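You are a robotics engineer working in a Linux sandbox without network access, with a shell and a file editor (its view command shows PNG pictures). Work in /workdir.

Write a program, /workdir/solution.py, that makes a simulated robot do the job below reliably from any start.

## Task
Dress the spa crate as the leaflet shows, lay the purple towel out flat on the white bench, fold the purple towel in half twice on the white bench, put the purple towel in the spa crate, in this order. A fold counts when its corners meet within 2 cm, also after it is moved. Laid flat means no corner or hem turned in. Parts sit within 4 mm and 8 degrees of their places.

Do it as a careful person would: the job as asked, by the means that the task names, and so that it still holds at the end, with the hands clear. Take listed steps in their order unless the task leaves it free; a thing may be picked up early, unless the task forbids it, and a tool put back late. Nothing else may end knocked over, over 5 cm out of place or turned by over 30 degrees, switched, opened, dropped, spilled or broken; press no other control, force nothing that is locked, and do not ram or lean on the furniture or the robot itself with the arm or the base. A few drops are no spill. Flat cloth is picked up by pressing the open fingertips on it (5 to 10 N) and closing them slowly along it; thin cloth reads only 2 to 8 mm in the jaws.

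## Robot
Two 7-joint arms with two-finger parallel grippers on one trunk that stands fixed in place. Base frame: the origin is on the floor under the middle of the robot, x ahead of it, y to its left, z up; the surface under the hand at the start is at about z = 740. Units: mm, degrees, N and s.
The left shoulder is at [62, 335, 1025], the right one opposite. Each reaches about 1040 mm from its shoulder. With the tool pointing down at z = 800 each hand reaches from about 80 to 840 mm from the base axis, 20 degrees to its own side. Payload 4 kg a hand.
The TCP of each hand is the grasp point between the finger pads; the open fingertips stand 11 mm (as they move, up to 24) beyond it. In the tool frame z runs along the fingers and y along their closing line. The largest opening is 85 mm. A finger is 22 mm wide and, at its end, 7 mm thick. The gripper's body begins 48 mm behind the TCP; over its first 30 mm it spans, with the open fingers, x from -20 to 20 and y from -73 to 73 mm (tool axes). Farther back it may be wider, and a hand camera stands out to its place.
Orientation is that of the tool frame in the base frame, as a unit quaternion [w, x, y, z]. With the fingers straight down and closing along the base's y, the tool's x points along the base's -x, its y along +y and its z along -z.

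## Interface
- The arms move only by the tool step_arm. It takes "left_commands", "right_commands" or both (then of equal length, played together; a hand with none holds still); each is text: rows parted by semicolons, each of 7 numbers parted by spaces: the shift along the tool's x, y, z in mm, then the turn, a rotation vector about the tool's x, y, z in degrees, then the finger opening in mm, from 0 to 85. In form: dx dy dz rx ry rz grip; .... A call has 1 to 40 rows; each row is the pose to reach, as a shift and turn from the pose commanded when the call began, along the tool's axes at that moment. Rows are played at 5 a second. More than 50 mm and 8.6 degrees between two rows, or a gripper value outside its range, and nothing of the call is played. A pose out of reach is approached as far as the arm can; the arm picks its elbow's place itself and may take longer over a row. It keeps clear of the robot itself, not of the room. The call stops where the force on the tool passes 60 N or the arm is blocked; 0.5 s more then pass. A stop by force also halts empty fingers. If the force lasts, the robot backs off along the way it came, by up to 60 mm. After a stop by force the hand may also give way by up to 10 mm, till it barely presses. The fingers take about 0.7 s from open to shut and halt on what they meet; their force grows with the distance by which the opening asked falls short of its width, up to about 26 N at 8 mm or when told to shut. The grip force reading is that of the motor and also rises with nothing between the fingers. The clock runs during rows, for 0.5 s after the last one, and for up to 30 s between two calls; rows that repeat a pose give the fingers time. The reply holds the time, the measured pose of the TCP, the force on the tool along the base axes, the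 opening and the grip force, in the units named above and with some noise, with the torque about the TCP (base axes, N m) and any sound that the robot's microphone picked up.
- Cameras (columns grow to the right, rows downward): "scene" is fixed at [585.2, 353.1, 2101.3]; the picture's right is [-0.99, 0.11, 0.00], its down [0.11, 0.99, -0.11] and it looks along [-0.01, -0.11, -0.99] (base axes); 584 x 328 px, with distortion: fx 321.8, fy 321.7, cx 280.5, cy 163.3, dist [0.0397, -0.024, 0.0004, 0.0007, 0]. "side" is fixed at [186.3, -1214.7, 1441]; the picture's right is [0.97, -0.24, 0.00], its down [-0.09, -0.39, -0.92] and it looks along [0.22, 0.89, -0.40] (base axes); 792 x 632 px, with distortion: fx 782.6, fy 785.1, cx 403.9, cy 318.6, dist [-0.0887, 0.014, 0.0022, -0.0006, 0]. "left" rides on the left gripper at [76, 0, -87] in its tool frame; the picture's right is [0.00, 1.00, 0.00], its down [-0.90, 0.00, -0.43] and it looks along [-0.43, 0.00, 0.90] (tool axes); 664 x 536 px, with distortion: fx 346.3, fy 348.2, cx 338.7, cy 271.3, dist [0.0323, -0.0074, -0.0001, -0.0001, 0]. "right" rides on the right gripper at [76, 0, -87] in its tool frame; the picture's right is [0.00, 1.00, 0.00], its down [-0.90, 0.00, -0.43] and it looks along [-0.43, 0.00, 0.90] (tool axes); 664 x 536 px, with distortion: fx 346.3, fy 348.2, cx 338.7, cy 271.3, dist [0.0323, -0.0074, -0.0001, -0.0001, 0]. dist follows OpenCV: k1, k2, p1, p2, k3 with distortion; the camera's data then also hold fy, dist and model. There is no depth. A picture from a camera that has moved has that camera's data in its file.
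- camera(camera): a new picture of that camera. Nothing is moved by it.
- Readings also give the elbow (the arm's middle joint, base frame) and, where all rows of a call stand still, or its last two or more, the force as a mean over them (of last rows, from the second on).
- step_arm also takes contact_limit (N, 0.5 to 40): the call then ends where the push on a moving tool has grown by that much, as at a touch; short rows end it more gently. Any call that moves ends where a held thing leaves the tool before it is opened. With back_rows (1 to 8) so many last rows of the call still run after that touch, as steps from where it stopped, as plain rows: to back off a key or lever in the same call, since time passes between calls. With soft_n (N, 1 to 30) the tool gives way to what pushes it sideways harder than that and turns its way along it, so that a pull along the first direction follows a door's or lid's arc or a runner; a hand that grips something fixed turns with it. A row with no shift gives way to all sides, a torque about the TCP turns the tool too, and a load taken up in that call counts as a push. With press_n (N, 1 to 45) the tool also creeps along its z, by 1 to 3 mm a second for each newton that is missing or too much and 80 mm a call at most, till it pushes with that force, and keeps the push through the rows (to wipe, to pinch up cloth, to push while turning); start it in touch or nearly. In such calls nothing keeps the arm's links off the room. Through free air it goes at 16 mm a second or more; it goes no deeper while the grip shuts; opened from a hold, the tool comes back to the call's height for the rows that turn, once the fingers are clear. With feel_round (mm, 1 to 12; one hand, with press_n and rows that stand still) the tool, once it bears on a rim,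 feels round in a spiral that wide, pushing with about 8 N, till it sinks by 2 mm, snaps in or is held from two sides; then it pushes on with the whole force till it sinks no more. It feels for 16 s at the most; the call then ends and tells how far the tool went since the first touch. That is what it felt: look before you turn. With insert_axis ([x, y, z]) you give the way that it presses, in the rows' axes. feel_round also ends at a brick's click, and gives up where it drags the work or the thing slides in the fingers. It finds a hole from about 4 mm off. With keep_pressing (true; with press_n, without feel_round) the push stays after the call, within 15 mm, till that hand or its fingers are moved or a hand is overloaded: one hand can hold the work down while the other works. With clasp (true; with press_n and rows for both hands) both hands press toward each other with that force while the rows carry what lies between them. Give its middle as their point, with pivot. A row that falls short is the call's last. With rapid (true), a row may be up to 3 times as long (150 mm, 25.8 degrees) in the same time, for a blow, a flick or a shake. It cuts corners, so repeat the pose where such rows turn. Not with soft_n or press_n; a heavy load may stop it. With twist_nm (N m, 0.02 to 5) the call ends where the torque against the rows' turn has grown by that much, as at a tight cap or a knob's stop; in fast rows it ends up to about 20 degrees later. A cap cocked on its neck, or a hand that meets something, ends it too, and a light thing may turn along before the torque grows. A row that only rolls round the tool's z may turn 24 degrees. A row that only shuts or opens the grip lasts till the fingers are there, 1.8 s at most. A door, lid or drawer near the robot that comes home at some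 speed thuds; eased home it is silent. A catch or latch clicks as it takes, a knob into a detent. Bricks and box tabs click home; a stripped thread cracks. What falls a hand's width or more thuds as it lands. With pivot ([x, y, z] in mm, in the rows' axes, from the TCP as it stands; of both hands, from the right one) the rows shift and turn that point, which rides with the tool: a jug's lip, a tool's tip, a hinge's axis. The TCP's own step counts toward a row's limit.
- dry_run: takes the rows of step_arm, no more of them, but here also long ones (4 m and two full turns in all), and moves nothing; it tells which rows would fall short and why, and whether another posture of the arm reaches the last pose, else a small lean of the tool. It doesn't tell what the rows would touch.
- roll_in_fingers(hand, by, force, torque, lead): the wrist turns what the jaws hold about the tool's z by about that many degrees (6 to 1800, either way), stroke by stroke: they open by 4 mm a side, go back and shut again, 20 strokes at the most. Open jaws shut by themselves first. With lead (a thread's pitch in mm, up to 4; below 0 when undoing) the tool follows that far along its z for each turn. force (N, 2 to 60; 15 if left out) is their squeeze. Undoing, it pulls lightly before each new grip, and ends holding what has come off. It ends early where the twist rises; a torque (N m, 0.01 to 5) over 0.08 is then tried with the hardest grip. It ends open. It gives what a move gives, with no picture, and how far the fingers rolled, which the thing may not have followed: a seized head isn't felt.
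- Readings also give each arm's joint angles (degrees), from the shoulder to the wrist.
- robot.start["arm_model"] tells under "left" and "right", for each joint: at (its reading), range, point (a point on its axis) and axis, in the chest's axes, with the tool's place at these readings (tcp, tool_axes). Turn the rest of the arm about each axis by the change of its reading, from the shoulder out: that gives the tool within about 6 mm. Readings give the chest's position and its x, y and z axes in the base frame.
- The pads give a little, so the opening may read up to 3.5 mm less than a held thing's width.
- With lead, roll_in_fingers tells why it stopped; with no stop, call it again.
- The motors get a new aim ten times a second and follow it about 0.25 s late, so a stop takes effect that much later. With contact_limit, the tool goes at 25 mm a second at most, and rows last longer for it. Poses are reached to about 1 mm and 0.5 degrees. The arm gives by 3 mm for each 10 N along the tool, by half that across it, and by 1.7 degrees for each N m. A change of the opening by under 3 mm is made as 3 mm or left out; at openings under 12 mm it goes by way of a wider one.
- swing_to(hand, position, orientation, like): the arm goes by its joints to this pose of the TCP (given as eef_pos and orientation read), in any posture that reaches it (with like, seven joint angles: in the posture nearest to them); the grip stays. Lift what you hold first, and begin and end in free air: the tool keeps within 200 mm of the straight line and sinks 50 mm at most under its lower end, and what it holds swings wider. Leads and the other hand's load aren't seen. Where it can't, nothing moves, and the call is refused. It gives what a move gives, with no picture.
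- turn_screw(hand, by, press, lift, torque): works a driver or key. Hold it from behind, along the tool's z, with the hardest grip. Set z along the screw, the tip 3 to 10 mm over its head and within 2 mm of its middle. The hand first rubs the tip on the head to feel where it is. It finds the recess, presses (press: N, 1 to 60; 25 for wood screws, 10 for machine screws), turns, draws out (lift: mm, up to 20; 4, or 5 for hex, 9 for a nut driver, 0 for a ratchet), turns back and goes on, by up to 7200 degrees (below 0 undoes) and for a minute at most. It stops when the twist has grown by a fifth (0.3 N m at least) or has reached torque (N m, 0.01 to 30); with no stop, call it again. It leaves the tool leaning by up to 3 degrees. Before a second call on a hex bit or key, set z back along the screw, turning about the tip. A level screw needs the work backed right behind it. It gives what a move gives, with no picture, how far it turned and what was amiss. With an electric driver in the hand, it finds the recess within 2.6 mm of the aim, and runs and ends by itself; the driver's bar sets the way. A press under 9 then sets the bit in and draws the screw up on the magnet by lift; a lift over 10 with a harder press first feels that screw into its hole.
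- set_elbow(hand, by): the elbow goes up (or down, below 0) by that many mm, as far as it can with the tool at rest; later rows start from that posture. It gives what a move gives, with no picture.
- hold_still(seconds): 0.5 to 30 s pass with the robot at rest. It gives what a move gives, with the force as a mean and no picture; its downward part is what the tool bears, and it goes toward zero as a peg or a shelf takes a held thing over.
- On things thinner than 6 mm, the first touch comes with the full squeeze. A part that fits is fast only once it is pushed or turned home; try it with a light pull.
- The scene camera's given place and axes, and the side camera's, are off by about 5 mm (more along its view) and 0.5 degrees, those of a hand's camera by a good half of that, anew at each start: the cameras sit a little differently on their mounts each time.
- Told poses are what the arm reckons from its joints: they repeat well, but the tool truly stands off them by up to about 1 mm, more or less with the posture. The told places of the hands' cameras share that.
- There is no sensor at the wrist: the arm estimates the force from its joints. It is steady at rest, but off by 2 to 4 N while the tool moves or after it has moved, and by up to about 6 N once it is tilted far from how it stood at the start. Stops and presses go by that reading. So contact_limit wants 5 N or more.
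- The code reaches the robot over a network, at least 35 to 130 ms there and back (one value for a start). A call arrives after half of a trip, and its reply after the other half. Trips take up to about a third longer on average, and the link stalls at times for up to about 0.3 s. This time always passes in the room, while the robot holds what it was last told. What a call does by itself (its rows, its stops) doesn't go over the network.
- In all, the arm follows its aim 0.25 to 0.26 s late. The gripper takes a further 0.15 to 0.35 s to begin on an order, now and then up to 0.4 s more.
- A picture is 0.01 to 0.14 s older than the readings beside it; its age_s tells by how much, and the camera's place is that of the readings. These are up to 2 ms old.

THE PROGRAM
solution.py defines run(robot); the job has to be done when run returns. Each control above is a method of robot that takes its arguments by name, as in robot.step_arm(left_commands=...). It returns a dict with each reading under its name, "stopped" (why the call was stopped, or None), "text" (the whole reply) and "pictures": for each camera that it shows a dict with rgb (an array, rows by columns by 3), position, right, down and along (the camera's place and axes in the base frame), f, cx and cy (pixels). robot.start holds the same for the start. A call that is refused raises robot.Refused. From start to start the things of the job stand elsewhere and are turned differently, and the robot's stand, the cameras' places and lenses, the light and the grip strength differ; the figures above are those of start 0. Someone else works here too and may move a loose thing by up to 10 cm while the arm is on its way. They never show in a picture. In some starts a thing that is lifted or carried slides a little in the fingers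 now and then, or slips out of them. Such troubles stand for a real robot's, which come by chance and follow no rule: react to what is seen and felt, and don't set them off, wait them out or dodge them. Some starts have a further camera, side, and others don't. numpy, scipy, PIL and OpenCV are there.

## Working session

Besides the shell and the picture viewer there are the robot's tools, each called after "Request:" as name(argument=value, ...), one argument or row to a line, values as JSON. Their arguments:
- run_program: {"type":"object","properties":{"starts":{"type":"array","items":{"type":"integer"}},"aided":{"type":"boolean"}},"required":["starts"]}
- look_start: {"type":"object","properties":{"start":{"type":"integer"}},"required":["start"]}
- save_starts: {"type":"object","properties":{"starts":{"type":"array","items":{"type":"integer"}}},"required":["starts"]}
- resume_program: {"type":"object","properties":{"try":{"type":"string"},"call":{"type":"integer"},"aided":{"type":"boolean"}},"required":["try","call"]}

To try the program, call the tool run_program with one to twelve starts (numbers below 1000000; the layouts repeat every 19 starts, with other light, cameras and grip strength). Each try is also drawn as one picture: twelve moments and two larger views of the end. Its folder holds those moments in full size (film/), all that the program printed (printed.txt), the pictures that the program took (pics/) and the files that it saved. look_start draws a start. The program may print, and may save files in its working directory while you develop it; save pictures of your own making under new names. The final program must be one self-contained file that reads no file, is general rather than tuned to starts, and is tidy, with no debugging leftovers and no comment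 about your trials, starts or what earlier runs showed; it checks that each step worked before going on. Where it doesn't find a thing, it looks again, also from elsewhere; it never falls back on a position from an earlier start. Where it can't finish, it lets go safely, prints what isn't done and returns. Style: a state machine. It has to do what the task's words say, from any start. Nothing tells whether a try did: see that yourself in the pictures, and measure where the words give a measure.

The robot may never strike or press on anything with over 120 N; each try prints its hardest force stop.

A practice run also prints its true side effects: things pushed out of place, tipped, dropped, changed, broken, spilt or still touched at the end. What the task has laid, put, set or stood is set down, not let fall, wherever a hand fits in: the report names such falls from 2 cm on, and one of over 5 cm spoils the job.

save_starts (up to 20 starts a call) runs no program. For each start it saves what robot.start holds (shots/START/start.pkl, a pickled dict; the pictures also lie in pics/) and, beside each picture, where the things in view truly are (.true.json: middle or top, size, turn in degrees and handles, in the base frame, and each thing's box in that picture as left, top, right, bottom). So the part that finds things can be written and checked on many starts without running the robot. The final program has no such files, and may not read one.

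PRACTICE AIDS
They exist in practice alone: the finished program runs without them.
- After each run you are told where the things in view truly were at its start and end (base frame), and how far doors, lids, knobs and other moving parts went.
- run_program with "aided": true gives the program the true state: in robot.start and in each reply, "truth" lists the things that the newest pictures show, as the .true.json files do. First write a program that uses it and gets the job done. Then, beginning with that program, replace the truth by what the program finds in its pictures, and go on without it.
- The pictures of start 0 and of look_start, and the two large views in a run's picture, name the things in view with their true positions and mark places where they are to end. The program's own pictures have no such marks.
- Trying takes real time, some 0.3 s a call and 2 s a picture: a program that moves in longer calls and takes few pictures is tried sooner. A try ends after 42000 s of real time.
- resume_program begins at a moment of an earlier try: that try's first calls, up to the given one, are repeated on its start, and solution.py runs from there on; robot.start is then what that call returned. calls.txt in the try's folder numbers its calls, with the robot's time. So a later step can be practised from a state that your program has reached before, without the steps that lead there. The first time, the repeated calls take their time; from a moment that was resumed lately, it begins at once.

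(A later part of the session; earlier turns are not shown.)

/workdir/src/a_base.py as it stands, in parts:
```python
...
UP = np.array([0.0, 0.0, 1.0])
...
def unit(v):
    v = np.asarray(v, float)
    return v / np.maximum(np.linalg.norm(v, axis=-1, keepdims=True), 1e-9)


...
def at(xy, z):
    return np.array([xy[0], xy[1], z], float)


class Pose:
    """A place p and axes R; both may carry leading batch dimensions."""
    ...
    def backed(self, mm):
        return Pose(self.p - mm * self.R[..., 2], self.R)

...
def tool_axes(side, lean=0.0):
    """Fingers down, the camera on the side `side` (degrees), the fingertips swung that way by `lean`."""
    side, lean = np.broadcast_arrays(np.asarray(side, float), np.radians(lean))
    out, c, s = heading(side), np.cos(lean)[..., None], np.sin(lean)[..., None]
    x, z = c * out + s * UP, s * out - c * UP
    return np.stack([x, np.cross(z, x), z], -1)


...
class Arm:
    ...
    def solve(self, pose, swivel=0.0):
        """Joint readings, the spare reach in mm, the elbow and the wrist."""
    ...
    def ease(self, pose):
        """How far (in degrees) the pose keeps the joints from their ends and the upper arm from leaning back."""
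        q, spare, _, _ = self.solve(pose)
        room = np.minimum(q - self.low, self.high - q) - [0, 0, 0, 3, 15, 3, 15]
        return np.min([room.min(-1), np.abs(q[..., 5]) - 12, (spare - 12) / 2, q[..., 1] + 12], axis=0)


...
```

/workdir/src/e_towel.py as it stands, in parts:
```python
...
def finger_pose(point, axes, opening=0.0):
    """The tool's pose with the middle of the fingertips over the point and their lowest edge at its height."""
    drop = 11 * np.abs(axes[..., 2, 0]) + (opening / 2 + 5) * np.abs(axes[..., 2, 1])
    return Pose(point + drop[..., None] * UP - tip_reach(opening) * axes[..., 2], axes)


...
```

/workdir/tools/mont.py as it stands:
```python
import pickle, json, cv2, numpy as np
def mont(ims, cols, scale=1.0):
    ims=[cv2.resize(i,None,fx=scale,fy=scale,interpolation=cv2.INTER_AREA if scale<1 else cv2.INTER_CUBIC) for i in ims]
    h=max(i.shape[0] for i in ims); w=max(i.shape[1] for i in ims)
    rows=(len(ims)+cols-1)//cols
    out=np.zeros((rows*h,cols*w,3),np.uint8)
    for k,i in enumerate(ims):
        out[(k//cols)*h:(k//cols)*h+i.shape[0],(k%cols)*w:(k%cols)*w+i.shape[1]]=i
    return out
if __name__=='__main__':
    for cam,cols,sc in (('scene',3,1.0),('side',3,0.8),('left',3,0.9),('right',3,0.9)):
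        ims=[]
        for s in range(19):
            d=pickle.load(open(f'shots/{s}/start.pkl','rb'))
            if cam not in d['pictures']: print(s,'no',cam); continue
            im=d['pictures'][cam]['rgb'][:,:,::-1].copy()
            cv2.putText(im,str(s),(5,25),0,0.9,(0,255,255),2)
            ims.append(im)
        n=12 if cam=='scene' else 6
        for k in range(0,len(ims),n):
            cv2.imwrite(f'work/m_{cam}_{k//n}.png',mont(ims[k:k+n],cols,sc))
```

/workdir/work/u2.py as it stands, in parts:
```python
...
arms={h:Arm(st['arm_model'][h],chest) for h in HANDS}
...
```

```bash
cd /workdir; cat src/a_base.py src/b_view.py
```

```text
from collections import Counter
from dataclasses import dataclass, replace
from functools import cached_property
from itertools import combinations, product

import cv2
import numpy as np
from scipy import ndimage
from scipy.spatial.transform import Rotation

HANDS = ("left", "right")
UP = np.array([0.0, 0.0, 1.0])
BENCH_Z = 740.0


# ---------------------------------------------------------------- geometry

def unit(v):
    v = np.asarray(v, float)
    return v / np.maximum(np.linalg.norm(v, axis=-1, keepdims=True), 1e-9)


def norm(v):
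    return np.linalg.norm(v, axis=-1)


def turn(axis, degrees):
    return from_rotvec(unit(axis) * np.asarray(degrees, float)[..., None])


def rotvec(matrix):
    return np.degrees(Rotation.from_matrix(matrix).as_rotvec())


def from_rotvec(degrees):
    return Rotation.from_rotvec(np.radians(degrees)).as_matrix()


def angle_between(a, b):
    return np.degrees(np.arccos(np.clip((unit(a) * unit(b)).sum(-1), -1, 1)))


def heading(degrees):
    a = np.radians(degrees)
    return np.stack([np.cos(a), np.sin(a), np.zeros_like(a)], -1)


def bearing(v):
    v = np.asarray(v, float)
    return np.degrees(np.arctan2(v[..., 1], v[..., 0]))


def wrap(degrees, period=360.0):
    return (degrees + period / 2) % period - period / 2


def at(xy, z):
    return np.array([xy[0], xy[1], z], float)


class Pose:
    """A place p and axes R; both may carry leading batch dimensions."""

    def __init__(self, p=(0, 0, 0), R=np.eye(3)):
        p, R = np.asarray(p, float), np.asarray(R, float)
        batch = np.broadcast_shapes(p.shape[:-1], R.shape[:-2])
        self.p, self.R = np.broadcast_to(p, batch + (3,)), np.broadcast_to(R, batch + (3, 3))

    def __matmul__(self, other):
        return Pose(self.p + (self.R @ other.p[..., None])[..., 0], self.R @ other.R)

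    def __getitem__(self, index):
        return Pose(self.p[index], self.R[index])

    def inv(self):
        back = np.swapaxes(self.R, -1, -2)
        return Pose(-(back @ self.p[..., None])[..., 0], back)

    def apply(self, points):
        points = np.asarray(points, float)
        if self.p.ndim == 1:
            return points @ self.R.T + self.p
        return points @ np.swapaxes(self.R, -1, -2) + self.p[..., None, :]

    def moved(self, shift):
        return Pose(self.p + shift, self.R)

    def backed(self, mm):
        return Pose(self.p - mm * self.R[..., 2], self.R)

    def at_height(self, z):
        return Pose(at(self.p, z), self.R)

    def nudged(self, change, axes=np.eye(3)):
        """Shifted and turned about its own place by six numbers (mm, degrees) along the given axes."""
        return Pose(self.p + change[..., :3] @ axes.T, from_rotvec(change[..., 3:6] @ axes.T) @ self.R)

    @property
    def yaw(self):
        return bearing(self.R[..., 0])

    @staticmethod
    def stack(poses):
        return Pose([x.p for x in poses], [x.R for x in poses])


def tool_axes(side, lean=0.0):
    """Fingers down, the camera on the side `side` (degrees), the fingertips swung that way by `lean`."""
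    side, lean = np.broadcast_arrays(np.asarray(side, float), np.radians(lean))
    out, c, s = heading(side), np.cos(lean)[..., None], np.sin(lean)[..., None]
    x, z = c * out + s * UP, s * out - c * UP
    return np.stack([x, np.cross(z, x), z], -1)


def box_corners(low, high):
    return np.array(list(product(*zip(low, high))), float)


def between(a, b, share):
    return Pose(a.p + (b.p - a.p) * share, a.R @ from_rotvec(rotvec(a.R.T @ b.R) * share))


# ---------------------------------------------------------------- the arms

class Arm:
    """Shoulder, elbow and wrist of one arm, for telling which poses it reaches with ease."""

    def __init__(self, model, chest):
        point, axis = np.array(model["point"]), np.array(model["axis"])
        self.shoulder = at(point[0], point[1][2]) + chest
        self.upper = norm(point[3] - point[1])
        self.lower = norm(point[5] - point[3])
        self.hand = norm(np.array(model["tcp"]) - point[5])
        self.low, self.high = np.array(model["range"]).T
        links = [UP, point[3] - point[1], point[5] - point[3], np.array(model["tcp"]) - point[5]]
        self.sign = np.ones(7)
        self.sign[::2] = [np.sign(a @ link) for a, link in zip(axis[::2], links)]

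    def solve(self, pose, swivel=0.0):
        """Joint readings, the spare reach in mm, the elbow and the wrist."""
        wrist = pose.p - self.hand * pose.R[..., 2]
        span = wrist - self.shoulder
        length = norm(span)
        spare = self.upper + self.lower - length
        length = np.clip(length, 150.0, self.upper + self.lower - 0.5)[..., None]
        along = unit(span)
        side = unit(np.cross(UP, along))
        rise = np.cross(along, side)
        s = np.radians(swivel)
        foot = (self.upper ** 2 - self.lower ** 2 + length ** 2) / (2 * length)
        bulge = np.cos(s) * rise + np.sin(s) * side
        upper = foot * along + np.sqrt(self.upper ** 2 - foot ** 2) * bulge
        hinge = np.cross(bulge, along)
        u, f, z = unit(upper), unit(length * along - upper), pose.R[..., 2]

        def angle(a, b, about):
            return np.degrees(np.arctan2((np.cross(a, b) * about).sum(-1), (a * b).sum(-1)))

        lift = unit(np.cross(UP, u) + 1e-3 * side)
        lift = lift * np.sign((lift * side).sum(-1, keepdims=True) + 1e-9)
        bend = unit(np.cross(f, z) + 1e-6 * hinge)
        q = np.stack([bearing(np.cross(lift, UP)), angle(UP, u, lift), angle(lift, hinge, u), angle(u, f, hinge),
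                      angle(hinge, bend, f), angle(f, z, bend), angle(bend, -pose.R[..., 1], z)], -1)
        return q * self.sign, spare, self.shoulder + upper, wrist

    def ease(self, pose):
        """How far (in degrees) the pose keeps the joints from their ends and the upper arm from leaning back."""
        q, spare, _, _ = self.solve(pose)
        room = np.minimum(q - self.low, self.high - q) - [0, 0, 0, 3, 15, 3, 15]
        return np.min([room.min(-1), np.abs(q[..., 5]) - 12, (spare - 12) / 2, q[..., 1] + 12], axis=0)


def tip_reach(opening):
    """How far the fingertips stand beyond the TCP."""
    return 24.2 - 57.15 + np.sqrt(57.15 ** 2 - (opening / 2 - 5.5) ** 2)


# ---------------------------------------------------------------- pictures

COLOURS = {
    "purple": lambda red, blue: (blue > 0.27) & (red > 0) & (red < blue),
    "pink": lambda red, blue: (red > 0.14) & (red < 0.6) & (blue > -0.08) & (blue < 0.22),
    "wood": lambda red, blue: (red > 0.08) & (red < 0.6) & (blue < -0.2) & (blue > -0.62),
    "teak": lambda red, blue: (red > 0.185) & (red < 0.6) & (blue < -0.17) & (blue > -0.62),
    "white": lambda red, blue: np.hypot(red, blue) < 0.12,
    "yellow": lambda red, blue: ndimage.binary_dilation((blue < -0.6) & (red > -0.1) & (red < 0.33), iterations=10,
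                                                        mask=(blue < -0.27) & (red > -0.1) & (red < -0.36 * blue)),
    "orange": lambda red, blue: (blue < -0.62) & (red > 0.38),
    "red": lambda red, blue: (red > 0.85) & (blue > -0.3) & (blue < 0.6),
    "green": lambda red, blue: (red < -0.25) & (blue < -0.15),
    "blue": lambda red, blue: (red < -0.2) & (blue > 0.15),
}


class View:
    """One picture with its camera; a hand's camera comes with the correction of its mount and the fingers' place."""

    def __init__(self, picture, mount=Pose(), tool=None, opening=85.0):
        self.rgb = np.ascontiguousarray(picture["rgb"], np.uint8)
        axes = np.array([picture["right"], picture["down"], picture["along"]], float).T
        self.told = Pose(picture["position"], Rotation.from_matrix(axes).as_matrix())
        self.pose = self.told @ mount
        self.tool, self.opening = tool, opening
        self.focal = np.array([picture["f"], picture.get("fy", picture["f"])], float)
        self.centre = np.array([picture["cx"], picture["cy"]], float)
        self.dist = np.array(picture.get("dist", np.zeros(5)), float)
        self.size = np.array(self.rgb.shape[1::-1])

    def distort(self, xy):
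        k1, k2, p1, p2, k3 = self.dist
        x, y = xy[..., 0], xy[..., 1]
        r2 = np.minimum(x * x + y * y, 3.0)
        gain = 1 + r2 * (k1 + r2 * (k2 + r2 * k3))
        return np.stack([x * gain + 2 * p1 * x * y + p2 * (r2 + 2 * x * x),
                         y * gain + p1 * (r2 + 2 * y * y) + 2 * p2 * x * y], -1)

    def project(self, points, pose=None):
        local = (pose or self.pose).inv().apply(points)
        xy = np.clip(local[..., :2] / np.maximum(local[..., 2:], 1.0), -20, 20)
        return self.distort(xy) * self.focal + self.centre

    def rays(self, pixels):
        seen = (np.asarray(pixels, float) - self.centre) / self.focal
        xy = seen.copy()
        for _ in range(6):
            xy += seen - self.distort(xy)
        return unit(np.concatenate([xy, np.ones_like(xy[..., :1])], -1) @ self.pose.R.T)

    def on_plane(self, pixels, z):
        rays = self.rays(pixels)
        return self.pose.p + rays * ((z - self.pose.p[2]) / np.minimum(rays[..., 2], -1e-3))[..., None]

    def pixel_size(self, point):
        """What a pixel measures at the point, in mm."""
        return max((point - self.pose.p) @ self.pose.R[:, 2], 30.0) / self.focal[0]

    def cover(self, points, margin=0):
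        """The pixels that the convex hull of the points covers."""
        canvas = np.zeros(self.rgb.shape[:2], np.uint8)
        hull = cv2.convexHull(np.round(self.project(points)).astype(np.int32))
        cv2.fillConvexPoly(canvas, hull, 1)
        if margin >= 1:
            cv2.polylines(canvas, [hull], True, 1, int(2 * margin))
        return canvas > 0

    @cached_property
    def hidden(self):
        """The pixels that the camera's own fingers take, and the picture's border."""
        mask = np.ones(self.rgb.shape[:2], bool)
        mask[3:-3, 3:-3] = False
        tip, half = tip_reach(self.opening), self.opening / 2
        for side in (1, -1) if self.tool else ():
            finger = box_corners((-12, half, tip - 40), (12, half + 14, tip + 1))
            links = np.vstack([box_corners((-18, half - 1, tip - 52), (18, half + 26, tip - 38)),
                               box_corners((-21, 8, -85), (21, 70, -78))])
            for points in (finger, links):
                mask |= self.cover(self.tool.apply(points * [1, side, 1]), 3)
        return mask

    @cached_property
    def tones(self):
        """Redness and blueness (log ratios to green, against the white bench) and log brightness."""
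        level = np.log(cv2.GaussianBlur(self.rgb.astype(np.float32), (0, 0), 0.7) + 4)
        red, blue = level[..., 0] - level[..., 1], level[..., 2] - level[..., 1]
        pale = (np.hypot(red - 0.17, blue + 0.16) < 0.11) & (self.rgb[..., 1] > 110)
        white = (np.median(red[pale]), np.median(blue[pale])) if pale.mean() > 0.05 else (0.17, -0.16)
        return {"red": red - white[0], "blue": blue - white[1], "light": level[..., 1]}

    def mask(self, colour):
        return COLOURS[colour](self.tones["red"], self.tones["blue"]) & (self.rgb.max(-1) > 14)

    def steps(self, pixels, normals, reach, covered, tones=None):
        """Looks along each normal for the steepest step (a rise of the tone named): where it is, if there is one."""
        steps = np.arange(-reach - 2, reach + 2.1, 0.5)
        probes = pixels[:, None] + steps[:, None] * normals[:, None]
        probes = probes + np.array([-1.5, 0, 1.5])[:, None, None, None] * (normals[:, ::-1] * [1, -1])[:, None]

        def profile(image, order=1):
            return ndimage.gaussian_filter1d(sample(image, probes).mean(0), 1.3, order=order) * 2

        if tones is None:
            slope = norm(np.dstack([profile(self.rgb[..., k]) for k in range(3)])) / (profile(self.rgb[..., 1], 0) + 60)
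        else:
            slope = sum(profile(self.tones[tone]) * (tones == tone)[:, None] for tone in set(tones))
        peak = slope[:, 3:-3].argmax(1) + 3
        before, top, after = (slope[np.arange(len(peak)), peak + k] for k in (-1, 0, 1))
        offset = steps[peak] + 0.25 * (before - after) / np.minimum(before - 2 * top + after, -1e-6)
        found = pixels + offset[:, None] * normals
        good = (top > 0.025) & (top >= before) & (top >= after)
        return found, good & (sample(covered, pixels, 1) < 0.1) & (sample(covered, found, 1) < 0.1)


def sample(image, pixels, outside=0.0):
    return ndimage.map_coordinates(image.astype(np.float32, copy=False), np.moveaxis(pixels, -1, 0)[::-1],
                                   order=1, cval=outside)


def largest(mask):
    labels, _ = ndimage.label(mask)
    return labels == np.bincount(labels[mask]).argmax() if mask.any() else mask


class Grid:
    """A top view of part of the bench: rows run along x, columns along y."""

    def __init__(self, low, high, cell):
        self.low, self.cell = np.array(low, float), cell
        self.xy = np.stack(np.meshgrid(*[np.arange(a, b, cell) for a, b in zip(low, high)], indexing="ij"), -1)

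    def draw(self, view, image, z, outside=0.0):
        return sample(image, view.project(np.dstack([self.xy, np.full(self.xy.shape[:2], z)])), outside)

    def index(self, xy):
        return (np.asarray(xy)[..., :2] - self.low) / self.cell

    def place(self, index):
        return self.low + np.asarray(index) * self.cell


def locate(views, marks, yaws, cell=5.0):
    """Where on the bench a pattern of marks (colour, weight, points) fits the views best: its pose and its score."""
    grid = Grid((0, -650), (1200, 900), cell)
    layers = {}
    for colour, _, points in marks:
        for z in set(points[:, 2]) - {z for c, z in layers if c == colour}:
            seen = [grid.draw(v, np.where(v.hidden, 0, v.mask(colour) - 0.25), BENCH_Z + z) for v in views]
            layers[colour, z] = np.clip(np.sum(seen, 0), 0, 0.75) / 0.75
    rim = int(260 / cell)
    rows, columns = np.array(grid.xy.shape[:2]) - 2 * rim
    best = (-np.inf, None)
    for yaw in yaws:
        score = np.zeros((rows, columns), np.float32)
        for colour, weight, points in marks:
            for (i, j), z in zip(np.round(points @ turn(UP, yaw)[:2].T / cell).astype(int) + rim, points[:, 2]):
                score += weight / len(points) * layers[colour, z][i:i + rows, j:j + columns]
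        score = cv2.GaussianBlur(score, (0, 0), 1.0)
        if score.max() > best[0]:
            index = np.array(np.unravel_index(score.argmax(), score.shape)) + rim
            best = (score.max(), Pose(at(grid.place(index), BENCH_Z), turn(UP, yaw)))
    return best[1], best[0]


def fit(residuals, sigmas, scales=(8, 4, 2, 1, 1, 1)):
    """Robust least squares for numbers expected within their sigmas of zero: the numbers and the cost left."""
    sigmas = np.asarray(sigmas, float)
    x, probes = np.zeros(len(sigmas)), np.vstack([np.zeros(len(sigmas)), 0.05 * np.eye(len(sigmas))])
    for scale in scales:
        r = residuals(x + probes)
        slopes, weights = (r[1:] - r[0]) / 0.05, 1 / (1 + (r[0] / scale) ** 2)
        x = x - np.linalg.solve(slopes * weights @ slopes.T + np.diag(sigmas ** -2.0),
                                slopes @ (weights * r[0]) + x / sigmas ** 2)
    return x, np.log1p(residuals(x[None])[0] ** 2).sum() + ((x / sigmas) ** 2).sum()


def lattice(xs, ys, z):
    return np.array(list(product(xs, ys, [z])), float)
```

```bash
cd /workdir; cat src/e_plan.py; cat src/c_crate.py; cat tools/lg tools/res.py; ls tools
```

```text
# ---------------------------------------------------------------- what stands where

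CLEAR_Z = BENCH_Z + 130


class Solid:
    """A box, or a cylinder about its z."""

    def __init__(self, pose, half, round_=False):
        self.pose, self.half, self.round = pose, np.asarray(half, float), round_

    @staticmethod
    def span(frame, low, high):
        return Solid(frame @ Pose(np.add(low, high) / 2), np.subtract(high, low) / 2)

    def distance(self, points):
        local = np.abs((points - self.pose.p) @ self.pose.R)
        if self.round:
            local = np.stack([np.hypot(local[..., 0], local[..., 1]), local[..., 2]], -1)
        over = local - self.half[-local.shape[-1]:]
        return norm(np.maximum(over, 0)) + np.minimum(over.max(-1), 0)

    def corners(self):
        return self.pose.apply(box_corners(-self.half, self.half))


BENCH = Solid.span(Pose(), (198, -400, 0), (978, 780, BENCH_Z))
SURROUNDINGS = [Solid.span(Pose(), (980, -2000, 0), (2000, 2000, 3000)),
                Solid.span(Pose(), (-1000, 790, 0), (2000, 2000, 3000)),
                Solid.span(Pose(), (-1000, -2000, 0), (2000, -590, 1150)),
                Solid.span(Pose(), (-200, -430, 0), (150, 430, 1500))]


def part_solids(part, pose):
    if part is BOW:
        return [Solid.span(pose, (-39, -12, -19), (39, 14, 32)), Solid.span(pose, (-8, -5, -35), (8, 8, 0))]
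    if part is BOTTLE:
        return [Solid(pose @ Pose((0, 0, -10)), (20, 20, 45), True), Solid(pose, (13, 13, 55), True)]
    return [Solid(pose, part.half, part.round)]


class Scene:
    """What has been found so far."""

    def __init__(self):
        self.crate = self.board = self.leaflet = self.towel = None
        self.loose, self.seated = {}, {}

    def place_of(self, part):
        return self.crate @ self.seated[part] if part in self.seated else self.loose.get(part)

    def things(self, without=None):
        """The solids on the bench."""
        solids = [self.towel] if self.towel else []
        if self.leaflet:
            solids.append(Solid(self.leaflet @ Pose(on_leaflet([(0, 150)])[0], turn((1, 0, 0), 57.5)), (220, 160, 10)))
        if self.board:
            solids += [Solid.span(self.board, (-70, -115, 0), (70, 115, BOARD_TOP)),
                       Solid.span(self.board, (-17, -90, 0), (17, -79, 26))]
        if self.crate:
            (x, y), spans = CRATE_HALF, []
            spans += [((-x, -y, 0), (x, y, FLOOR)), ((-x, -y, 0), (INSERT_EDGE, y, INSERT_TOP))]
            spans += [((u, -y, 0), (u + WALL, y, RIM)) for u in (-x, x - WALL)]
            spans += [((-x, v, 0), (x, v + WALL, RIM)) for v in (-y, y - WALL)]
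            solids += [Solid.span(self.crate, *span) for span in spans]
        for part in PARTS:
            if part is not without and self.place_of(part):
                solids += part_solids(part, self.place_of(part))
        return solids

    def solids(self, without=None):
        return [BENCH, *SURROUNDINGS, *self.things(without)]


FINGER_BALLS = 14


def hand_balls(opening):
    """Balls that fill the hand, the fingers' first: their middles in the tool's frame, and their radii."""
    half, tip = np.asarray(opening) / 2, tip_reach(np.asarray(opening))
    finger = [(x, half + 4, tip - 3.5, 4) for x in (-7.5, 0, 7.5)]
    finger += [(x, half + r, tip - back, r) for x in (-5, 5) for back, r in ((16, 6.5), (30, 8))]
    sides = [(0, half + 13, tip - 48, 17), (0, 44 + half / 5, -65, 24), (0, 22, -68, 22), (81, 12, -97, 30)]
    balls = [(x, side * y, z, r) for group in (finger, sides) for x, y, z, r in group for side in (1, -1)]
    balls += [(0, 0, -68, 22), (50, 0, -125, 28)] + [(0, 0, z, 50) for z in range(-120, -330, -50)]
    return (np.stack([np.stack(np.broadcast_arrays(x, y, z, half)[:3], -1) for x, y, z, _ in balls], -2),
            np.array([ball[3] for ball in balls]))


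def clearance(tools, opening, solids, first=0):
    """How far the hand keeps from the solids, up to 40 mm."""
    middles, radii = hand_balls(opening)
    points, room = tools.apply(middles)[..., first:, :], np.full(tools.p.shape[:-1], 40.0)
    for solid in solids:
        if room.size and solid.distance(tools.p).min() < 420:
            room = np.minimum(room, (solid.distance(points) - radii[first:]).min(-1))
    return room


# ---------------------------------------------------------------- choosing grasps and views

class Grasps:
    """The ways to take a part as it rests: tool poses in the part's frame, the widths taken and each one's worth."""

    def __init__(self, part, pose):
        up = pose.R[2]
        if part is BOW:
            sides, leans, lifts = (90, -90), np.arange(-130.0, 131, 5), (9,)
        else:
            sides = bearing(up) + np.arange(0.0, 360, 15) if part.round else np.arange(0.0, 360, 90)
            leans, lifts = np.arange(-127.5, 128, 7.5), (0,) if up[2] > 0.7 else (0, 6, 12)
        side, lean, hold, lift = np.array(list(product(sides, leans, part.holds, lifts))).T
        tool = Pose(hold[:, None] * UP + lift[:, None] * up, tool_axes(side, lean))
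        width = 2 * (np.full(len(side), part.half[0]) if part.round else np.abs(tool.R[:, :, 1]) @ part.half)
        on_pad = tool.inv().apply(np.arange(-part.half[2], part.hull[:, 2].max(), 1.0)[:, None] * UP)
        depth = tip_reach(width)[:, None] - on_pad[..., 2]
        bearing_length = ((np.abs(on_pad[..., 0]) < 10) & (depth > 2) & (depth < 36)).sum(1)
        worth = np.minimum(bearing_length, 26) - 0.2 * hold
        if part is BOW:
            worth = 20 - np.minimum(0.4 * np.abs(np.abs(lean) - 25), 8)
        keep = (np.abs(tool.R[:, :, 1] @ up) < 0.32) & (tool.R[:, :, 2] @ up < -0.42) & (bearing_length >= 11)
        keep &= clearance(tool, width, part_solids(part, Pose()), FINGER_BALLS + 2) > 0
        ways = list(zip(tool.p[keep], tool.R[keep], width[keep], worth[keep], np.abs(lean[keep]) < (38 if part is BOW else 61)))
        if abs(up[2]) < 0.3 and part in (JAR, CANDLE, SOAP):
            for end, roll in product((UP, -UP), np.arange(-30.0, 31, 10)):
                down = -turn(UP, roll) @ unit(up * [1, 1, 0])
                ways.append((-6 * down, np.stack([np.cross(end, down), end, down], -1), 2 * part.half[2], 5, False))
        places, axes, self.width, self.worth, self.seats = map(np.array, zip(*ways))
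        self.tool = Pose(places, axes)

    def merits(self, arm, poses, solids, wanted, gaps):
        """For each pose of the part and each grasp wanted: how well the arm does it, and with what opening."""
        merit = np.full((len(poses.p), len(self.width)), -np.inf)
        opening = np.zeros(merit.shape)
        row, column = np.nonzero(np.broadcast_to(wanted, merit.shape))
        tools = poses[row] @ self.tool[column]
        ease = np.minimum(arm.ease(tools), arm.ease(tools.moved(130 * UP)) + 5)
        row, column, tools, ease = row[ease > 3], column[ease > 3], tools[ease > 3], ease[ease > 3]
        shut = clearance(tools, self.width[column], solids)
        base = 9 * np.sqrt(np.minimum(ease, 35)) - 0.15 * angle_between(tools.R[..., 2], -UP)
        for gap in gaps:
            width = np.minimum(self.width[column] + gap, 85)
            room = np.minimum(shut, clearance(tools, width, solids))
            value = np.where(room > 1, base + 10 * np.sqrt(np.clip(room, 0, 9)) + 3 * np.sqrt(gap), -np.inf)
            better = value > merit[row, column]
            merit[row[better], column[better]], opening[row[better], column[better]] = value[better], width[better]
        return merit, opening


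@dataclass
class Transfer:
    """One way to carry a part: to its seat (goal in the crate's frame) or to a free place (goal in the base frame)."""
    merit: float
    hand: str
    grasp: Pose
    width: float
    take_opening: float
    leave_opening: float
    goal: Pose
    to_seat: bool


TAKE_GAPS, LEAVE_GAPS = (8, 15, 28), (7, 14)


def best_transfers(arms, scene, part, pose, goals, frame=None):
    """For each hand the best transfer of the part to one of the goals, which lie in the frame if one is given."""
    grasps, solids = Grasps(part, pose), scene.solids(part)
    for hand, arm in arms.items():
        wanted = grasps.seats if frame else True
        take, take_opening = (x[0] for x in grasps.merits(arm, Pose.stack([pose]), solids, wanted, TAKE_GAPS))
        leave, leave_opening = grasps.merits(arm, (frame or Pose()) @ goals, solids, take > -np.inf, LEAVE_GAPS)
        total = take + leave + grasps.worth
        for k in range(len(total)) if total.size else ():
            g = total[k].argmax()
            if total[k, g] > -np.inf:
                yield k, Transfer(total[k, g], hand, grasps.tool[g], grasps.width[g], take_opening[g],
                                  leave_opening[k, g], goals[k], frame is not None)


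def seats_of(part):
    spins = (0.0,) if part is BOW else np.arange(0.0, 360, 30 if part.round else 180)
    return part.seat() @ Pose(R=turn(UP, spins))


def plan_seating(arms, scene, part, pose):
    transfers = [t for _, t in best_transfers(arms, scene, part, pose, seats_of(part), scene.crate)]
    return max(transfers, key=lambda t: t.merit + 8 * (t.hand == "right"), default=None)


def plan_staging(arms, scene, part, pose):
    """A transfer to a free place on the bench, turned so that the part can be taken to its seat from there."""
    up, things = pose.R[2], scene.things(part)
    if part is BOW:
        rest_up, height = np.array([0, np.sin(np.radians(80)), np.cos(np.radians(80))]), 13.0
    else:
        k = np.abs(up).argmax()
        rest_up = unit(up * [1, 1, 0]) if part.round and k < 2 else np.sign(up) * np.eye(3)[k]
        height = part.half[k]
    axes = pose.R @ turn(np.cross(rest_up, up), angle_between(rest_up, up))
    spots = lattice(np.arange(300.0, 860, 35), np.arange(-300.0, 450, 35), BENCH_Z + height)
    room = np.min([solid.distance(spots - (height - 4) * UP) for solid in things], axis=0)
    chosen = []
    for k in np.argsort(0.05 * norm(spots - pose.p) - np.minimum(room, 100)):
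        if room[k] > min(norm(part.half) + 12, room.max() - 1) and all(norm(spots[k] - spot) > 65 for spot in chosen):
            chosen.append(spots[k])
    spots = np.array(chosen)
    stages = Pose(np.repeat(spots, 12, 0), np.tile(turn(UP, np.arange(0.0, 360, 30)) @ axes, (len(spots), 1, 1)))
    grasps, solids, onward = Grasps(part, stages[0]), scene.solids(part), np.full(len(stages.p), -np.inf)
    for arm in arms.values():
        leave = grasps.merits(arm, scene.crate @ seats_of(part), solids, grasps.seats, LEAVE_GAPS)[0].max(0)
        leave += grasps.worth
        wanted = (leave > -np.inf) & (leave >= np.sort(leave)[-30:][0])
        onward = np.maximum(onward, (grasps.merits(arm, stages, solids, wanted, TAKE_GAPS[-1:])[0] + leave).max(1))
    best = np.argsort(-onward)[:40]
    transfers = [replace(t, merit=min(t.merit, onward[best[k]]) + 0.1 * (t.merit + onward[best[k]] - 400))
                 for k, t in best_transfers(arms, scene, part, pose, stages[best]) if onward[best[k]] > -np.inf]
    return max(transfers, key=lambda t: t.merit + 8 * (t.hand == "right"), default=None)


def tilted(side, lean, toward):
    """Fingers down with the camera on one side, then the fingertips swung toward any side."""
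    return turn(np.cross(heading(toward), UP), lean) @ tool_axes(side)


def plan_view(arm, scene, target, distance, slant, near, unlike=(), unlike_rolls=(), low=CLEAR_Z):
    """A pose that shows the target above the fingers from about that slant, and from other sides than given."""
    side, lean, toward = np.array(list(product(np.arange(0.0, 360, 20), (0, 12, 24, 36, 48), np.arange(0.0, 360, 30)))).T
    axes = tilted(side, lean, toward)
    gaze = axes @ (-0.19, 0, 0.982)
    tools = Pose(target - distance * gaze - axes @ (76, 0, -87), axes)
    floor = Solid.span(Pose(), (0, -1000, 0), (1000, 1000, low))
    merit = np.minimum(arm.ease(tools), 22) + 3 * np.minimum(clearance(tools, 85, [floor, *scene.solids()]), 15)
    merit -= 0.6 * np.abs(angle_between(gaze, -UP) - slant) + 0.015 * norm(tools.p - near.p)
    merit -= 0.04 * angle_between(axes[:, :, 0], near.R[:, 0]) + 0.05 * np.abs(axes[:, 2, 1]) * 90
    for eye in unlike:
        merit += 30 * np.minimum(np.abs(np.cross(gaze, unit(target - eye))[:, 2]) / 0.3, 1)
    for other in unlike_rolls:
        merit += 0.3 * np.minimum(angle_between(axes[:, :, 0], other.R[:, 0]), 100)
    return tools[np.where(arm.ease(tools) > 8, merit, merit - 100).argmax()]


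# ---------------------------------------------------------------- the crate, the board and the leaflet
# Each has its frame on the bench under its middle.

CRATE_HALF, WALL, RIM, FLOOR = np.array([135.0, 131.0]), 6.0, 36.0, 5.0
INSERT_EDGE, INSERT_TOP, POCKET_X, POCKET_FLOOR = -68.0, 27.0, -99.0, 8.0
BOARD_TOP = 8.0
POCKETS = {"bottle": (93.0, 22.0), "jar": (31.0, 25.0), "soap": (-31.0, (27.0, 15.0)), "candle": (-93.0, 22.0)}

CRATE_MARKS = [
    ("pink", 1.0, lattice((-118, -80), np.linspace(-115, 115, 9), 30)),
    ("wood", 1.0, lattice(np.linspace(-55, 120, 4), np.linspace(-115, 115, 5), 20)),
    ("white", 0.5, np.vstack([lattice((-152, 152), (-110, 0, 110), 20), lattice((-110, 0, 110), (-148, 148), 20)])),
]
BOARD_MARKS = [
    ("teak", 1.0, lattice((-58, 0, 58), np.linspace(-103, 103, 6), 8)),
    ("white", 0.7, np.vstack([lattice((-82, 82), (-100, -35, 35, 100), 8), lattice((-50, 0, 50), (-127, 127), 8)])),
]


def on_leaflet(places):
    """Points of the leaflet's leaning sheet, from their distances across it and up it."""
    across, up = np.array(places, float).T
    return np.stack([across, up * 0.537 - 91, up * 0.844], -1)


LEAFLET_MARKS = [
    ("wood", 1.0, on_leaflet([(u, v) for u in (122, 147, 172) for v in (30, 62, 94)])),
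    ("wood", 1.0, on_leaflet([(-155, 183), (-135, 183), (-115, 183), (-135, 197), (-15, 68), (10, 68), (0, 82)])),
    ("white", 1.0, on_leaflet([(-70, 30), (70, 30), (200, 30), (200, 94), (68, 94), (-70, 125), (-140, 125), (0, 125),
                               (-70, 150), (70, 150), (-200, 150), (-170, 225), (-100, 225), (50, 270), (150, 270)])),
]


def crate_edges(eye):
    """The crate's edges as seen from a place in its frame: points, the way across which a tone rises, that tone."""
    edges = []

    def line(normal, distance, z, low, high, rise, tone, pitch=9.0):
        normal = np.array(normal, float)
        for along in np.linspace(low, high, int((high - low) / pitch) + 1):
            edges.append((at(normal * distance + np.abs(normal[::-1]) * along, z), at(normal * rise, 0), tone))

    for normal in ((1, 0), (-1, 0), (0, 1), (0, -1)):
        half, length = CRATE_HALF if normal[0] else CRATE_HALF[::-1]
        if eye[:2] @ normal < half - WALL:
            line(normal, half + 0.2, RIM - 1.6, 12 - length, length - 12, 1, "blue")
            if normal[0] <= 0:
                line(normal, half - WALL, INSERT_TOP, 15 - length, length - 15 if normal[0] else -76, -1, "blue")
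    if eye[0] < INSERT_EDGE:
        line((1, 0), INSERT_EDGE, INSERT_TOP, -105, 105, -1, "blue")
    for y, size in POCKETS.values():
        if np.isscalar(size):
            for way in heading(np.arange(0.0, 360, 15)):
                edges.append((np.array([POCKET_X, y, INSERT_TOP]) + size * way, way, "light"))
            continue
        for side in (1, -1):
            line((side, 0), side * POCKET_X + size[0], INSERT_TOP, y - 10, y + 10, 1, "light", 6)
            line((0, side), side * y + size[1], INSERT_TOP, POCKET_X - 22, POCKET_X + 22, 1, "light", 6)
    return [np.array(column) for column in zip(*edges)]


def match_edges(view, camera, crate, reach, covered):
    """Looks across each edge for its step: the points of those found, their pixels and the edges' normals."""
    points, across, tones = crate_edges(crate.inv().apply(camera.p))
    pixels = view.project(crate.apply(points), camera)
    along = unit(view.project(crate.apply(points + np.cross(across, UP)), camera) - pixels)
    normal = along[:, ::-1] * [1, -1]
    normal *= np.sign((normal * (view.project(crate.apply(points + across), camera) - pixels)).sum(-1))[:, None]
    found, good = view.steps(pixels, normal, max(2.5, reach / view.pixel_size(crate.p)), covered, tones)
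    return points[good], found[good], normal[good]


def fit_crate(views, crate, calibrate=False, covers=None):
    """Fits the crate's edges, with `calibrate` the camera's mount too: pose, mount, points that fit, points in view."""
    covers = covers or [view.hidden for view in views]
    sigmas = [30, 30, 0.001, 0.001, 0.001, 10] + ([3, 3, 3, 0.3, 0.3, 0.3] if calibrate else [0.001] * 6)
    mount = known = Pose() if calibrate else views[0].told.inv() @ views[0].pose
    for reach in (12, 6, 3, 2, 1):
        matches = [match_edges(v, v.told @ mount, crate, reach, cover) for v, cover in zip(views, covers)]

        def residuals(x):
            pose, offset = crate.nudged(x), known.nudged(x[:, 6:])
            return np.hstack([((v.project(pose.apply(points), v.told @ offset) - pixels) * normal).sum(-1) / 0.6
                              for v, (points, pixels, normal) in zip(views, matches)])

        x, _ = fit(residuals, sigmas, (16, 8, reach + 1, reach, reach))
        agreed = (np.abs(residuals(x[None])) < 2.5).sum()
        crate, mount = crate.nudged(x), known.nudged(x[6:])
    shown = sum((sample(cover, v.project(crate.apply(crate_edges(crate.inv().apply(v.pose.p))[0])), 1) < 0.1).sum()
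                for v, cover in zip(views, covers))
    return crate, mount, agreed, shown
#!/bin/bash
# lg run starts... : compact logs
r=$1; shift
for s in "$@"; do echo == $s; grep -v -E '^    (crate|pose|follow)|^start' /workdir/runs/${r}_start$s/log.txt | sed -E "s/np.float64//g; s/array//g; s/line [0-9]+, in //g; s/real=[0-9]+//; s/['\"]//g; s/\.([],) ])/\1/g; s/ +/ /g" | grep -v -E "${SKIP:-^zzz}" | cut -c1-${W:-190}; done
#!/usr/bin/env python3
"""res.py run start... : state for resumed programs -> work/state.py"""
exec(open('/workdir/work/u2.py').read().split("if __name__")[0])
S={}
for s in map(int,sys.argv[2:]):
    run='%s_start%d'%(sys.argv[1],s); L=json.load(open('runs/%s/looks.json'%run)); st=pickle.load(open('shots/%d/start.pkl'%(s%38),'rb'))
    m={l['camera']:l['mount'] for l in L if l['camera'] in HANDS}; T={}
    for l in L: T.update(l['truth'])
    sc=scene_of(s); c=T['spa crate']
    S[s]=dict(model=json.loads(json.dumps(st['arm_model'],default=lambda a:a.tolist())),chest=list(map(float,st['chest position'])),mount=m,crate=(c['centre'],c['yaw']),leaflet=(sc.leaflet.p.tolist(),float(sc.leaflet.yaw)))
open('work/state.py','w').write('STATES = %r\n'%S+'''
def resume(robot, place=(400, 480)):
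    s = STATES[START]; robot.start = dict(robot.start, arm_model=s['model']); robot.start.setdefault('chest position', s['chest'])
    job = Job(Spy(robot)); sc = job.scene; JOB[0] = job
    job.rig.mount = {h: Pose(*m) for h, m in s['mount'].items()}
    sc.crate, sc.leaflet = (Pose(at(p, 740), turn(UP, y)) for p, y in (s['crate'], s['leaflet']))
    sc.seated = {p: p.seat() for p in PARTS}; job.towel_place = at(place, 740)
    return job
''')
common.py
crops.py
lg
lk.py
mont.py
ov.py
pm.py
res.py
t_col.py
t_ik.py
tv.py
```

```bash
cd /workdir; grep -h -E "lowest|lay at|leant" runs/015_start*/log.txt runs/014_start*/log.txt | cut -c1-200 | sed -E "s/ +/ /g" | head -70; sed -n 70,73p runs/015_start5/calls.txt | cut -c1-300; cat work/u2.py | head -30
```

```text
 lowest #39 [525. 429. 928.] err [1. 9. 1.]
 lowest #44 [564. 409. 890.] err [ 5. -10. 12.]
 lowest #67 [524. 363. 898.] err [-24. -17. 32.]
 lowest #72 [586. 432. 859.] err [-2. 1. 7.]
 lay at [263. 514.] 0
 lay at [487. 563.] -14
 lay at [487. 563.] -14
 lowest #132 [478. 450. 921.] err [ 88. -135. 92.]
 lowest #138 [455. 520. 794.] err [ 6. -2. 10.]
 lowest #143 [590. 456. 885.] err [ 183. 427. -246.]
 lowest #173 [552. 367. 938.] err [-152. 285. -306.]
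 lowest #39 [515. 420. 917.] err [-10. 52. -88.]
 lowest #44 [580. 363. 919.] err [-0. -2. 8.]
 lowest #49 [573. 411. 881.] err [-12. -8. 25.]
 lay at [263. 437.] 0
 lay at [263. 472.] 7
 lowest #40 [561. 364. 906.] err [ -7. -16. 40.]
 lowest #45 [575. 417. 852.] err [-10. 22. -7.]
 lowest #50 [572. 418. 897.] err [ 0. 12. -12.]
 lay at [305. 430.] -7
 lay at [263. 451.] 0
 lay at [263. 451.] 0
 lowest #106 [474. 381. 940.] err [ 4. 7. -8.]
 lowest #111 [564. 415. 902.] err [ 1. 7. -5.]
 lay at [249. 430.] 0
 lay at [263. 451.] 0
 lay at [263. 451.] 0
 lowest #174 [595. 358. 906.] err [-1. -1. -0.]
 lowest #179 [557. 424. 890.] err [ 11. -28. 20.]
 lowest #184 [569. 437. 871.] err [-3. -3. 3.]
 lay at [249. 430.] 0
 lowest #40 [ 445. 408. 1024.] err [-3. 5. 3.]
 lowest #45 [558. 413. 893.] err [-0. -6. 10.]
 lay at [249. 472.] 0
 lay at [305. 535.] 0
 lay at [305. 535.] 0
 lowest #41 [531. 424. 900.] err [ 14. 22. -56.]
 lowest #46 [554. 396. 899.] err [ 11. -17. 11.]
 lowest #51 [559. 433. 878.] err [ -3. -15. 7.]
 lowest #74 [564. 391. 931.] err [-4. -9. 16.]
 lowest #79 [563. 427. 873.] err [-1. 9. 2.]
 lay at [249. 430.] 0
 lay at [333. 479.] 0
 lay at [333. 479.] 0
 lay at [333. 479.] 0
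 lowest #40 [592. 354. 908.] err [ 4. 26. -18.]
 lowest #45 [561. 402. 907.] err [-9. 21. -9.]
 lay at [333. 479.] -7
 lay at [263. 472.] 7
 #72 step_arm row 3 (left hand): the arm was blocked (fo ['leant'] ['the left forearm leant on something, up to 23 N'] ('l', [201.7, 645.1, 892.9], [-0.3, -1.9, 0.2], 84.8)
 lay at [263. 472.] 7
70 169.0 s set_elbow
71 174.4 s step_arm
72 175.4 s step_arm
73 175.5 s camera
exec(open('/workdir/tools/common.py').read())
st=pickle.load(open('shots/0/start.pkl','rb')); chest=np.array(st['chest position'])
arms={h:Arm(st['arm_model'][h],chest) for h in HANDS}
def scene_of(s):
    T=truth(s); sc=Scene(); sc.crate=flat(T['spa crate'])
    vs=[load(f) for c in ('scene','left','right','side') for f in glob.glob(f'shots/{s}/pics/000_{c}.png')]
    lf=[t for k,t in T.items() if 'leaflet' in k and 'centre' in t]
    sc.leaflet=Pose(at(lf[0]['centre'],740),turn(UP,lf[0]['yaw'])) if lf else locate(vs, LEAFLET_MARKS, np.arange(-135.0, -44, 3))[0]
    sc.seated={p:p.seat() for p in PARTS}
    return sc
if __name__=='__main__':
  R=arms['right']
  for s in range(19):
    sc=scene_of(s); t=time.time()
    f=plan_lay(arms,sc,np.array([(0,-235),(229,-100),(229,100),(0,235)])); 
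    g=plan_lay(arms,sc,np.array([(-20, -LONG / 2), (252, -LONG / 2), (252, LONG / 2), (-20, LONG / 2)]))
    sol=[*SURROUNDINGS,*sc.things()]
    m=[round(float(carry_pose(arms[h],sol,F.apply((b,sd*sp/2,z)),F.yaw+fl)[1])) for F,sp,D,fls in ((f,470,229,(0,90)),(g,376,252,(-90,90))) for h,sd,fl in zip(HANDS,(1,-1),fls) for b,z in lay_path(D)[[0,4]]]
    pm=[round(float(plan_pinch(arms[h],sol,g.apply((d,sd*187,0)),o*g.R[:,0],38).merit)) for h,sd in zip(HANDS,(1,-1)) for d,o in ((0,-1),(231,1))]
    print(s,sc.leaflet.p[:2],round(float(sc.leaflet.yaw)),f.p[:2],round(float(f.yaw)),g.p[:2],round(float(g.yaw)),m,pm,'%.1f'%(time.time()-t))
```

```bash
cd /workdir; cat tools/common.py | head -40; cat > work/c1.py <<'E'
exec(open('/workdir/work/u2.py').read().split("if __name__")[0])
R=arms['right']; L=arms['left']
print('L ease', L.ease(finger_pose(np.array([520,385,1375.]), tool_axes(10,35))), L.solve(finger_pose(np.array([520,385,1375.]), tool_axes(10,35)))[0].round())
for z in (860,900,940,1030):
  print('z',z)
  for x in (440,480,520,560,600):
    row=[]
    for y in (340,380,420,460):
        low=np.array([x,y,z*1.]); A=tool_axes(86,74); ah=unit(at(A[:,2],0))
        e=[R.ease(Pose(low+30*UP,A).backed(b)) for b in (0,110)]+[R.ease(Pose(low-185*ah+o*A[:,1]+85*UP,A)) for o in (105,-70)]
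        row.append('%3d/%3d/%3d/%3d'%tuple(e))
    print(x,' | '.join(row))
t=finger_pose(np.array([202,645,869.]),tool_axes(97,0)); print(L.solve(t)[0].round(), L.solve(t)[2])
t=finger_pose(np.array([202,645,869.]),tool_axes(-83,0)); print(L.solve(t)[0].round(), L.solve(t)[2])
E
python3 work/c1.py; sed -n 1,200p runs/015_start5/log.txt | grep -n -B12 -A5 leant | cut -c1-260
```

```text
import pickle, json, glob, sys, os, time
sys.path.insert(0,'/workdir/tools')
from mont import mont
for _f in sorted(glob.glob('/workdir/src/[a-w]_*.py')):
    exec(compile(open(_f).read(), _f, 'exec'))
def load(png,opening=85.,mount=Pose()):
    d=json.load(open(png[:-4]+'.json')); d['rgb']=cv2.imread(png)[...,::-1]
    v=View(d,mount,None,opening); v.name=png
    if png[:-4].endswith(('left','right')):
        a=np.radians(25.5); Rc=np.array([[0,1,0],[-np.cos(a),0,-np.sin(a)],[-np.sin(a),0,np.cos(a)]]).T
        v.tool=v.told@Pose([76,0,-87],Rc).inv()
    return v
def truth(s):
    T={}
    for f in glob.glob(f'/workdir/shots/{s%19}/pics/*.true.json')+glob.glob(f'/workdir/shots/{s%19+19}/pics/*.true.json'):
        for th in json.load(open(f))['things']: T.setdefault(th['name']+('_top' if 'top' in th else ''),th)
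    return T
def body(t):
    x = heading(t['yaw']); a = np.radians(t['tilt'])
    z = np.cos(a) * UP + np.sin(a) * heading(t['yaw'] - 90)
    return Pose(t['centre'], np.stack([x, np.cross(z, x), z], -1))
def flat(t): return Pose(at(t['centre'],740),turn(UP,t['yaw']))
def bgr(v): return v.rgb[...,::-1].copy()
np.set_printoptions(suppress=True,linewidth=170,precision=2)

if os.path.exists('/workdir/work/a.png'): os.remove('/workdir/work/a.png')

def looks(run):
    d=glob.glob(f'/workdir/runs/{run}')[0]; L=json.load(open(d+'/looks.json'))
    F=[f for f in sorted(glob.glob(d+'/pics/*.png'),key=lambda f:int(os.path.basename(f).split('_')[0])) if not os.path.basename(f).startswith('000')][-len(L):]
    return {l['n']:(l,f) for l,f in zip(L,F)}
_LK={}
def look(run,n):
    if run not in _LK: _LK[run]=looks(run)
    l,f=_LK[run][n]; v=load(f,l['opening'],Pose(*l['mount'])); v.truth=l['truth']; v.n=n; v.camera=l['camera']; return v
def label(im,text):
    cv2.putText(im,text,(5,22),0,0.7,(0,255,255),2); return im
L ease 16.83035062676494 [-5.  5.  0. 43.  3. 97. -4.]
z 860
440   4/  0/ 12/-11 |   7/  1/ 14/ -8 |  11/  4/ 16/ -6 |  17/  7/ 18/ -4
480  10/  4/ 18/ -6 |  14/  7/ 20/ -3 |  18/ 10/ 22/ -1 |  25/ 13/ 25/  0
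520  16/ 10/ 24/  0 |  21/ 13/ 26/  1 |  26/ 16/ 29/  3 |  26/ 20/ 32/  5
560  24/ 16/ 31/  4 |  29/ 19/ 33/  6 |  30/ 23/ 36/  8 |  16/ 27/ 38/ 11
600  32/ 23/ 38/ 10 |  28/ 26/ 36/ 12 |  16/ 30/ 29/ 14 |   2/ 35/ 20/ 17
z 900
440   8/  4/ 17/ -4 |  11/  6/ 19/ -2 |  16/  9/ 21/  0 |  21/ 12/ 24/  1
480  14/  9/ 23/  0 |  18/ 12/ 25/  2 |  23/ 15/ 27/  3 |  25/ 18/ 30/  5
520  21/ 15/ 29/  5 |  25/ 18/ 31/  7 |  29/ 21/ 34/  8 |  25/ 25/ 37/ 11
560  28/ 21/ 35/ 10 |  32/ 24/ 38/ 12 |  29/ 28/ 41/ 14 |  17/ 32/ 37/ 16
600  36/ 28/ 42/ 16 |  29/ 31/ 35/ 17 |  16/ 35/ 28/ 20 |   3/ 35/ 20/ 22
z 940
440  13/ 10/ 23/  2 |  17/ 12/ 25/  4 |  21/ 15/ 27/  5 |  23/ 18/ 30/  7
480  19/ 15/ 29/  7 |  23/ 18/ 31/  8 |  27/ 20/ 33/ 10 |  23/ 24/ 36/ 12
520  26/ 21/ 34/ 12 |  30/ 23/ 36/ 13 |  28/ 27/ 39/ 15 |  24/ 30/ 41/ 17
560  33/ 27/ 41/ 17 |  32/ 30/ 43/ 18 |  29/ 33/ 44/ 20 |  17/ 33/ 35/ 23
600  36/ 33/ 40/ 22 |  29/ 36/ 33/ 24 |  16/ 37/ 26/ 26 |   3/ 34/ 18/ 28
z 1030
440  28/ 26/ 38/ 22 |  26/ 28/ 40/ 23 |  22/ 30/ 40/ 23 |  19/ 26/ 37/ 24
480  30/ 31/ 43/ 26 |  27/ 33/ 45/ 27 |  24/ 31/ 42/ 28 |  21/ 28/ 39/ 29
520  32/ 36/ 48/ 29 |  29/ 36/ 47/ 31 |  26/ 33/ 44/ 32 |  24/ 30/ 41/ 32
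560  33/ 41/ 49/ 33 |  31/ 38/ 43/ 35 |  26/ 35/ 35/ 37 |  12/ 32/ 27/ 34
600  35/ 42/ 31/ 37 |  24/ 39/ 25/ 39 |  11/ 37/ 17/ 39 |  -1/ 31/  9/ 35
[-66.  17.   0. 118.  -0.  44. -31.] [ 111.46  444.15 1426.64]
[-66.  17.   0. 118.  -0.  44. 149.] [ 111.46  444.15 1426.64]
6-hang #30 t=78 real=250  
7-  pinch #34 ['l [623. 374.] c2@43 lean 0 m-1'] [(10, 6.0)] [6.0]
8-catch #36 t=93 real=397  
9-    lowest #40 [592. 354. 908.] err [  4.  26. -18.]
10-    lowest #45 [561. 402. 907.] err [-9. 21. -9.]
11-  lay at [333. 479.] -7
12-  release #51 [('l', array([363., 714., 750.]), 5.6, array([ 1., -1.,  8.])), ('r', array([305., 247., 746.]), 2.4, array([-1.,  2.,  1.]))]
13-  see #57 a0.599 box [248. 488.] doubt 1.4 ['c1@2', 'c2@9'] T 261,246,12 513,357,4 327,723,22 515,546,6 open 0.60 top 27 gaps 
14-spread #57 t=136 real=817  
15-  lay at [263. 472.] 7
16-  pinch #63 ['l [364. 690.] c2@50 lean 0 m-4', 'r [470. 364.] c1@44 lean 30 m-18'] [(6, 3.0), (4, 4.6)] [8.0, 6.4]
17-  release #68 [('l', array([243., 646., 748.]), 7.6, array([-1., -2.,  1.])), ('r', array([286., 299., 750.]), 6.4, array([2., 1., 5.]))]
18:    #72 step_arm row 3 (left hand): the arm was blocked (fo ['leant'] ['the left forearm leant on something, up to 23 N'] ('l', [201.7, 645.1, 892.9], [-0.3, -1.9, 0.2], 84.8)
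19-  see #78 a0.950 box [282. 419.] doubt 0.7 ['c0@1', 'c3@1'] T 525,309,3 257,280,15 175,662,1 425,712,7 open 0.95 top 15 gaps 
20-spread #78 t=186 real=1135  
21-  lay at [263. 472.] 7
22-  pinch #84 ['l [398. 678.] c3@44 lean 0 m-3', 'r [486. 325.] c0@43 lean 30 m-12'] [(8, 3.8), (2, 3.1)] [3.6, 4.3]
23-  release #88 [('l', array([241., 658., 746.]), 2.8, array([ 2., -2.,  1.])), ('r', array([287., 287., 750.]), 4.3, array([2., 0., 5.]))]
```

```bash
cd /workdir; ls runs/015_start5 runs/015_start5/film; ls runs/015_start5/pics | head -50 | tr '\n' ' '; python3 - <<'E'
import cv2,glob
fs=sorted(glob.glob('/workdir/runs/015_start5/film/*'))
print(fs)
a=cv2.imread('/workdir/shots/5/pics/000_scene.png'); b=cv2.imread(fs[4])
a=cv2.resize(a,None,fx=1.6,fy=1.6); print(a.shape,b.shape)
import numpy as np
b=cv2.resize(b,(a.shape[1],int(b.shape[0]*a.shape[1]/b.shape[1])))
cv2.imwrite('/workdir/work/a.png',np.vstack([a,b]))
E
```

```text
runs/015_start5:
calls.txt
film
film.png
log.txt
looks.json
pics
printed.txt
solution.py

runs/015_start5/film:
00_0s.png
01_16s.png
02_35s.png
03_75s.png
04_93s.png
05_117s.png
06_140s.png
07_167s.png
08_203s.png
09_255s.png
10_303s.png
11_329s.png
000_left.json 000_left.png 000_right.json 000_right.png 000_scene.json 000_scene.png 000_side.json 000_side.png 007_scene.json 007_scene.png 008_left.json 008_left.png 009_right.json 009_right.png 012_left.json 012_left.png 014_left.json 014_left.png 018_left.json 018_left.png 022_right.json 022_right.png 024_right.json 024_right.png 027_right.json 027_right.png 030_right.json 030_right.png 033_right.json 033_right.png 037_left.json 037_left.png 039_left.json 039_left.png 042_left.json 042_left.png 050_right.json 050_right.png 053_right.json 053_right.png 056_right.json 056_right.png 058_right.json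 058_right.png 072_left.json 072_left.png 074_left.json 074_left.png 077_left.json 077_left.png ['/workdir/runs/015_start5/film/00_0s.png', '/workdir/runs/015_start5/film/01_16s.png', '/workdir/runs/015_start5/film/02_35s.png', '/workdir/runs/015_start5/film/03_75s.png', '/workdir/runs/015_start5/film/04_93s.png', '/workdir/runs/015_start5/film/05_117s.png', '/workdir/runs/015_start5/film/06_140s.png', '/workdir/runs/015_start5/film/07_167s.png', '/workdir/runs/015_start5/film/08_203s.png', '/workdir/runs/015_start5/film/09_255s.png', '/workdir/runs/015_start5/film/10_303s.png', '/workdir/runs/015_start5/film/11_329s.png']
(525, 934, 3) (400, 640, 3)
```

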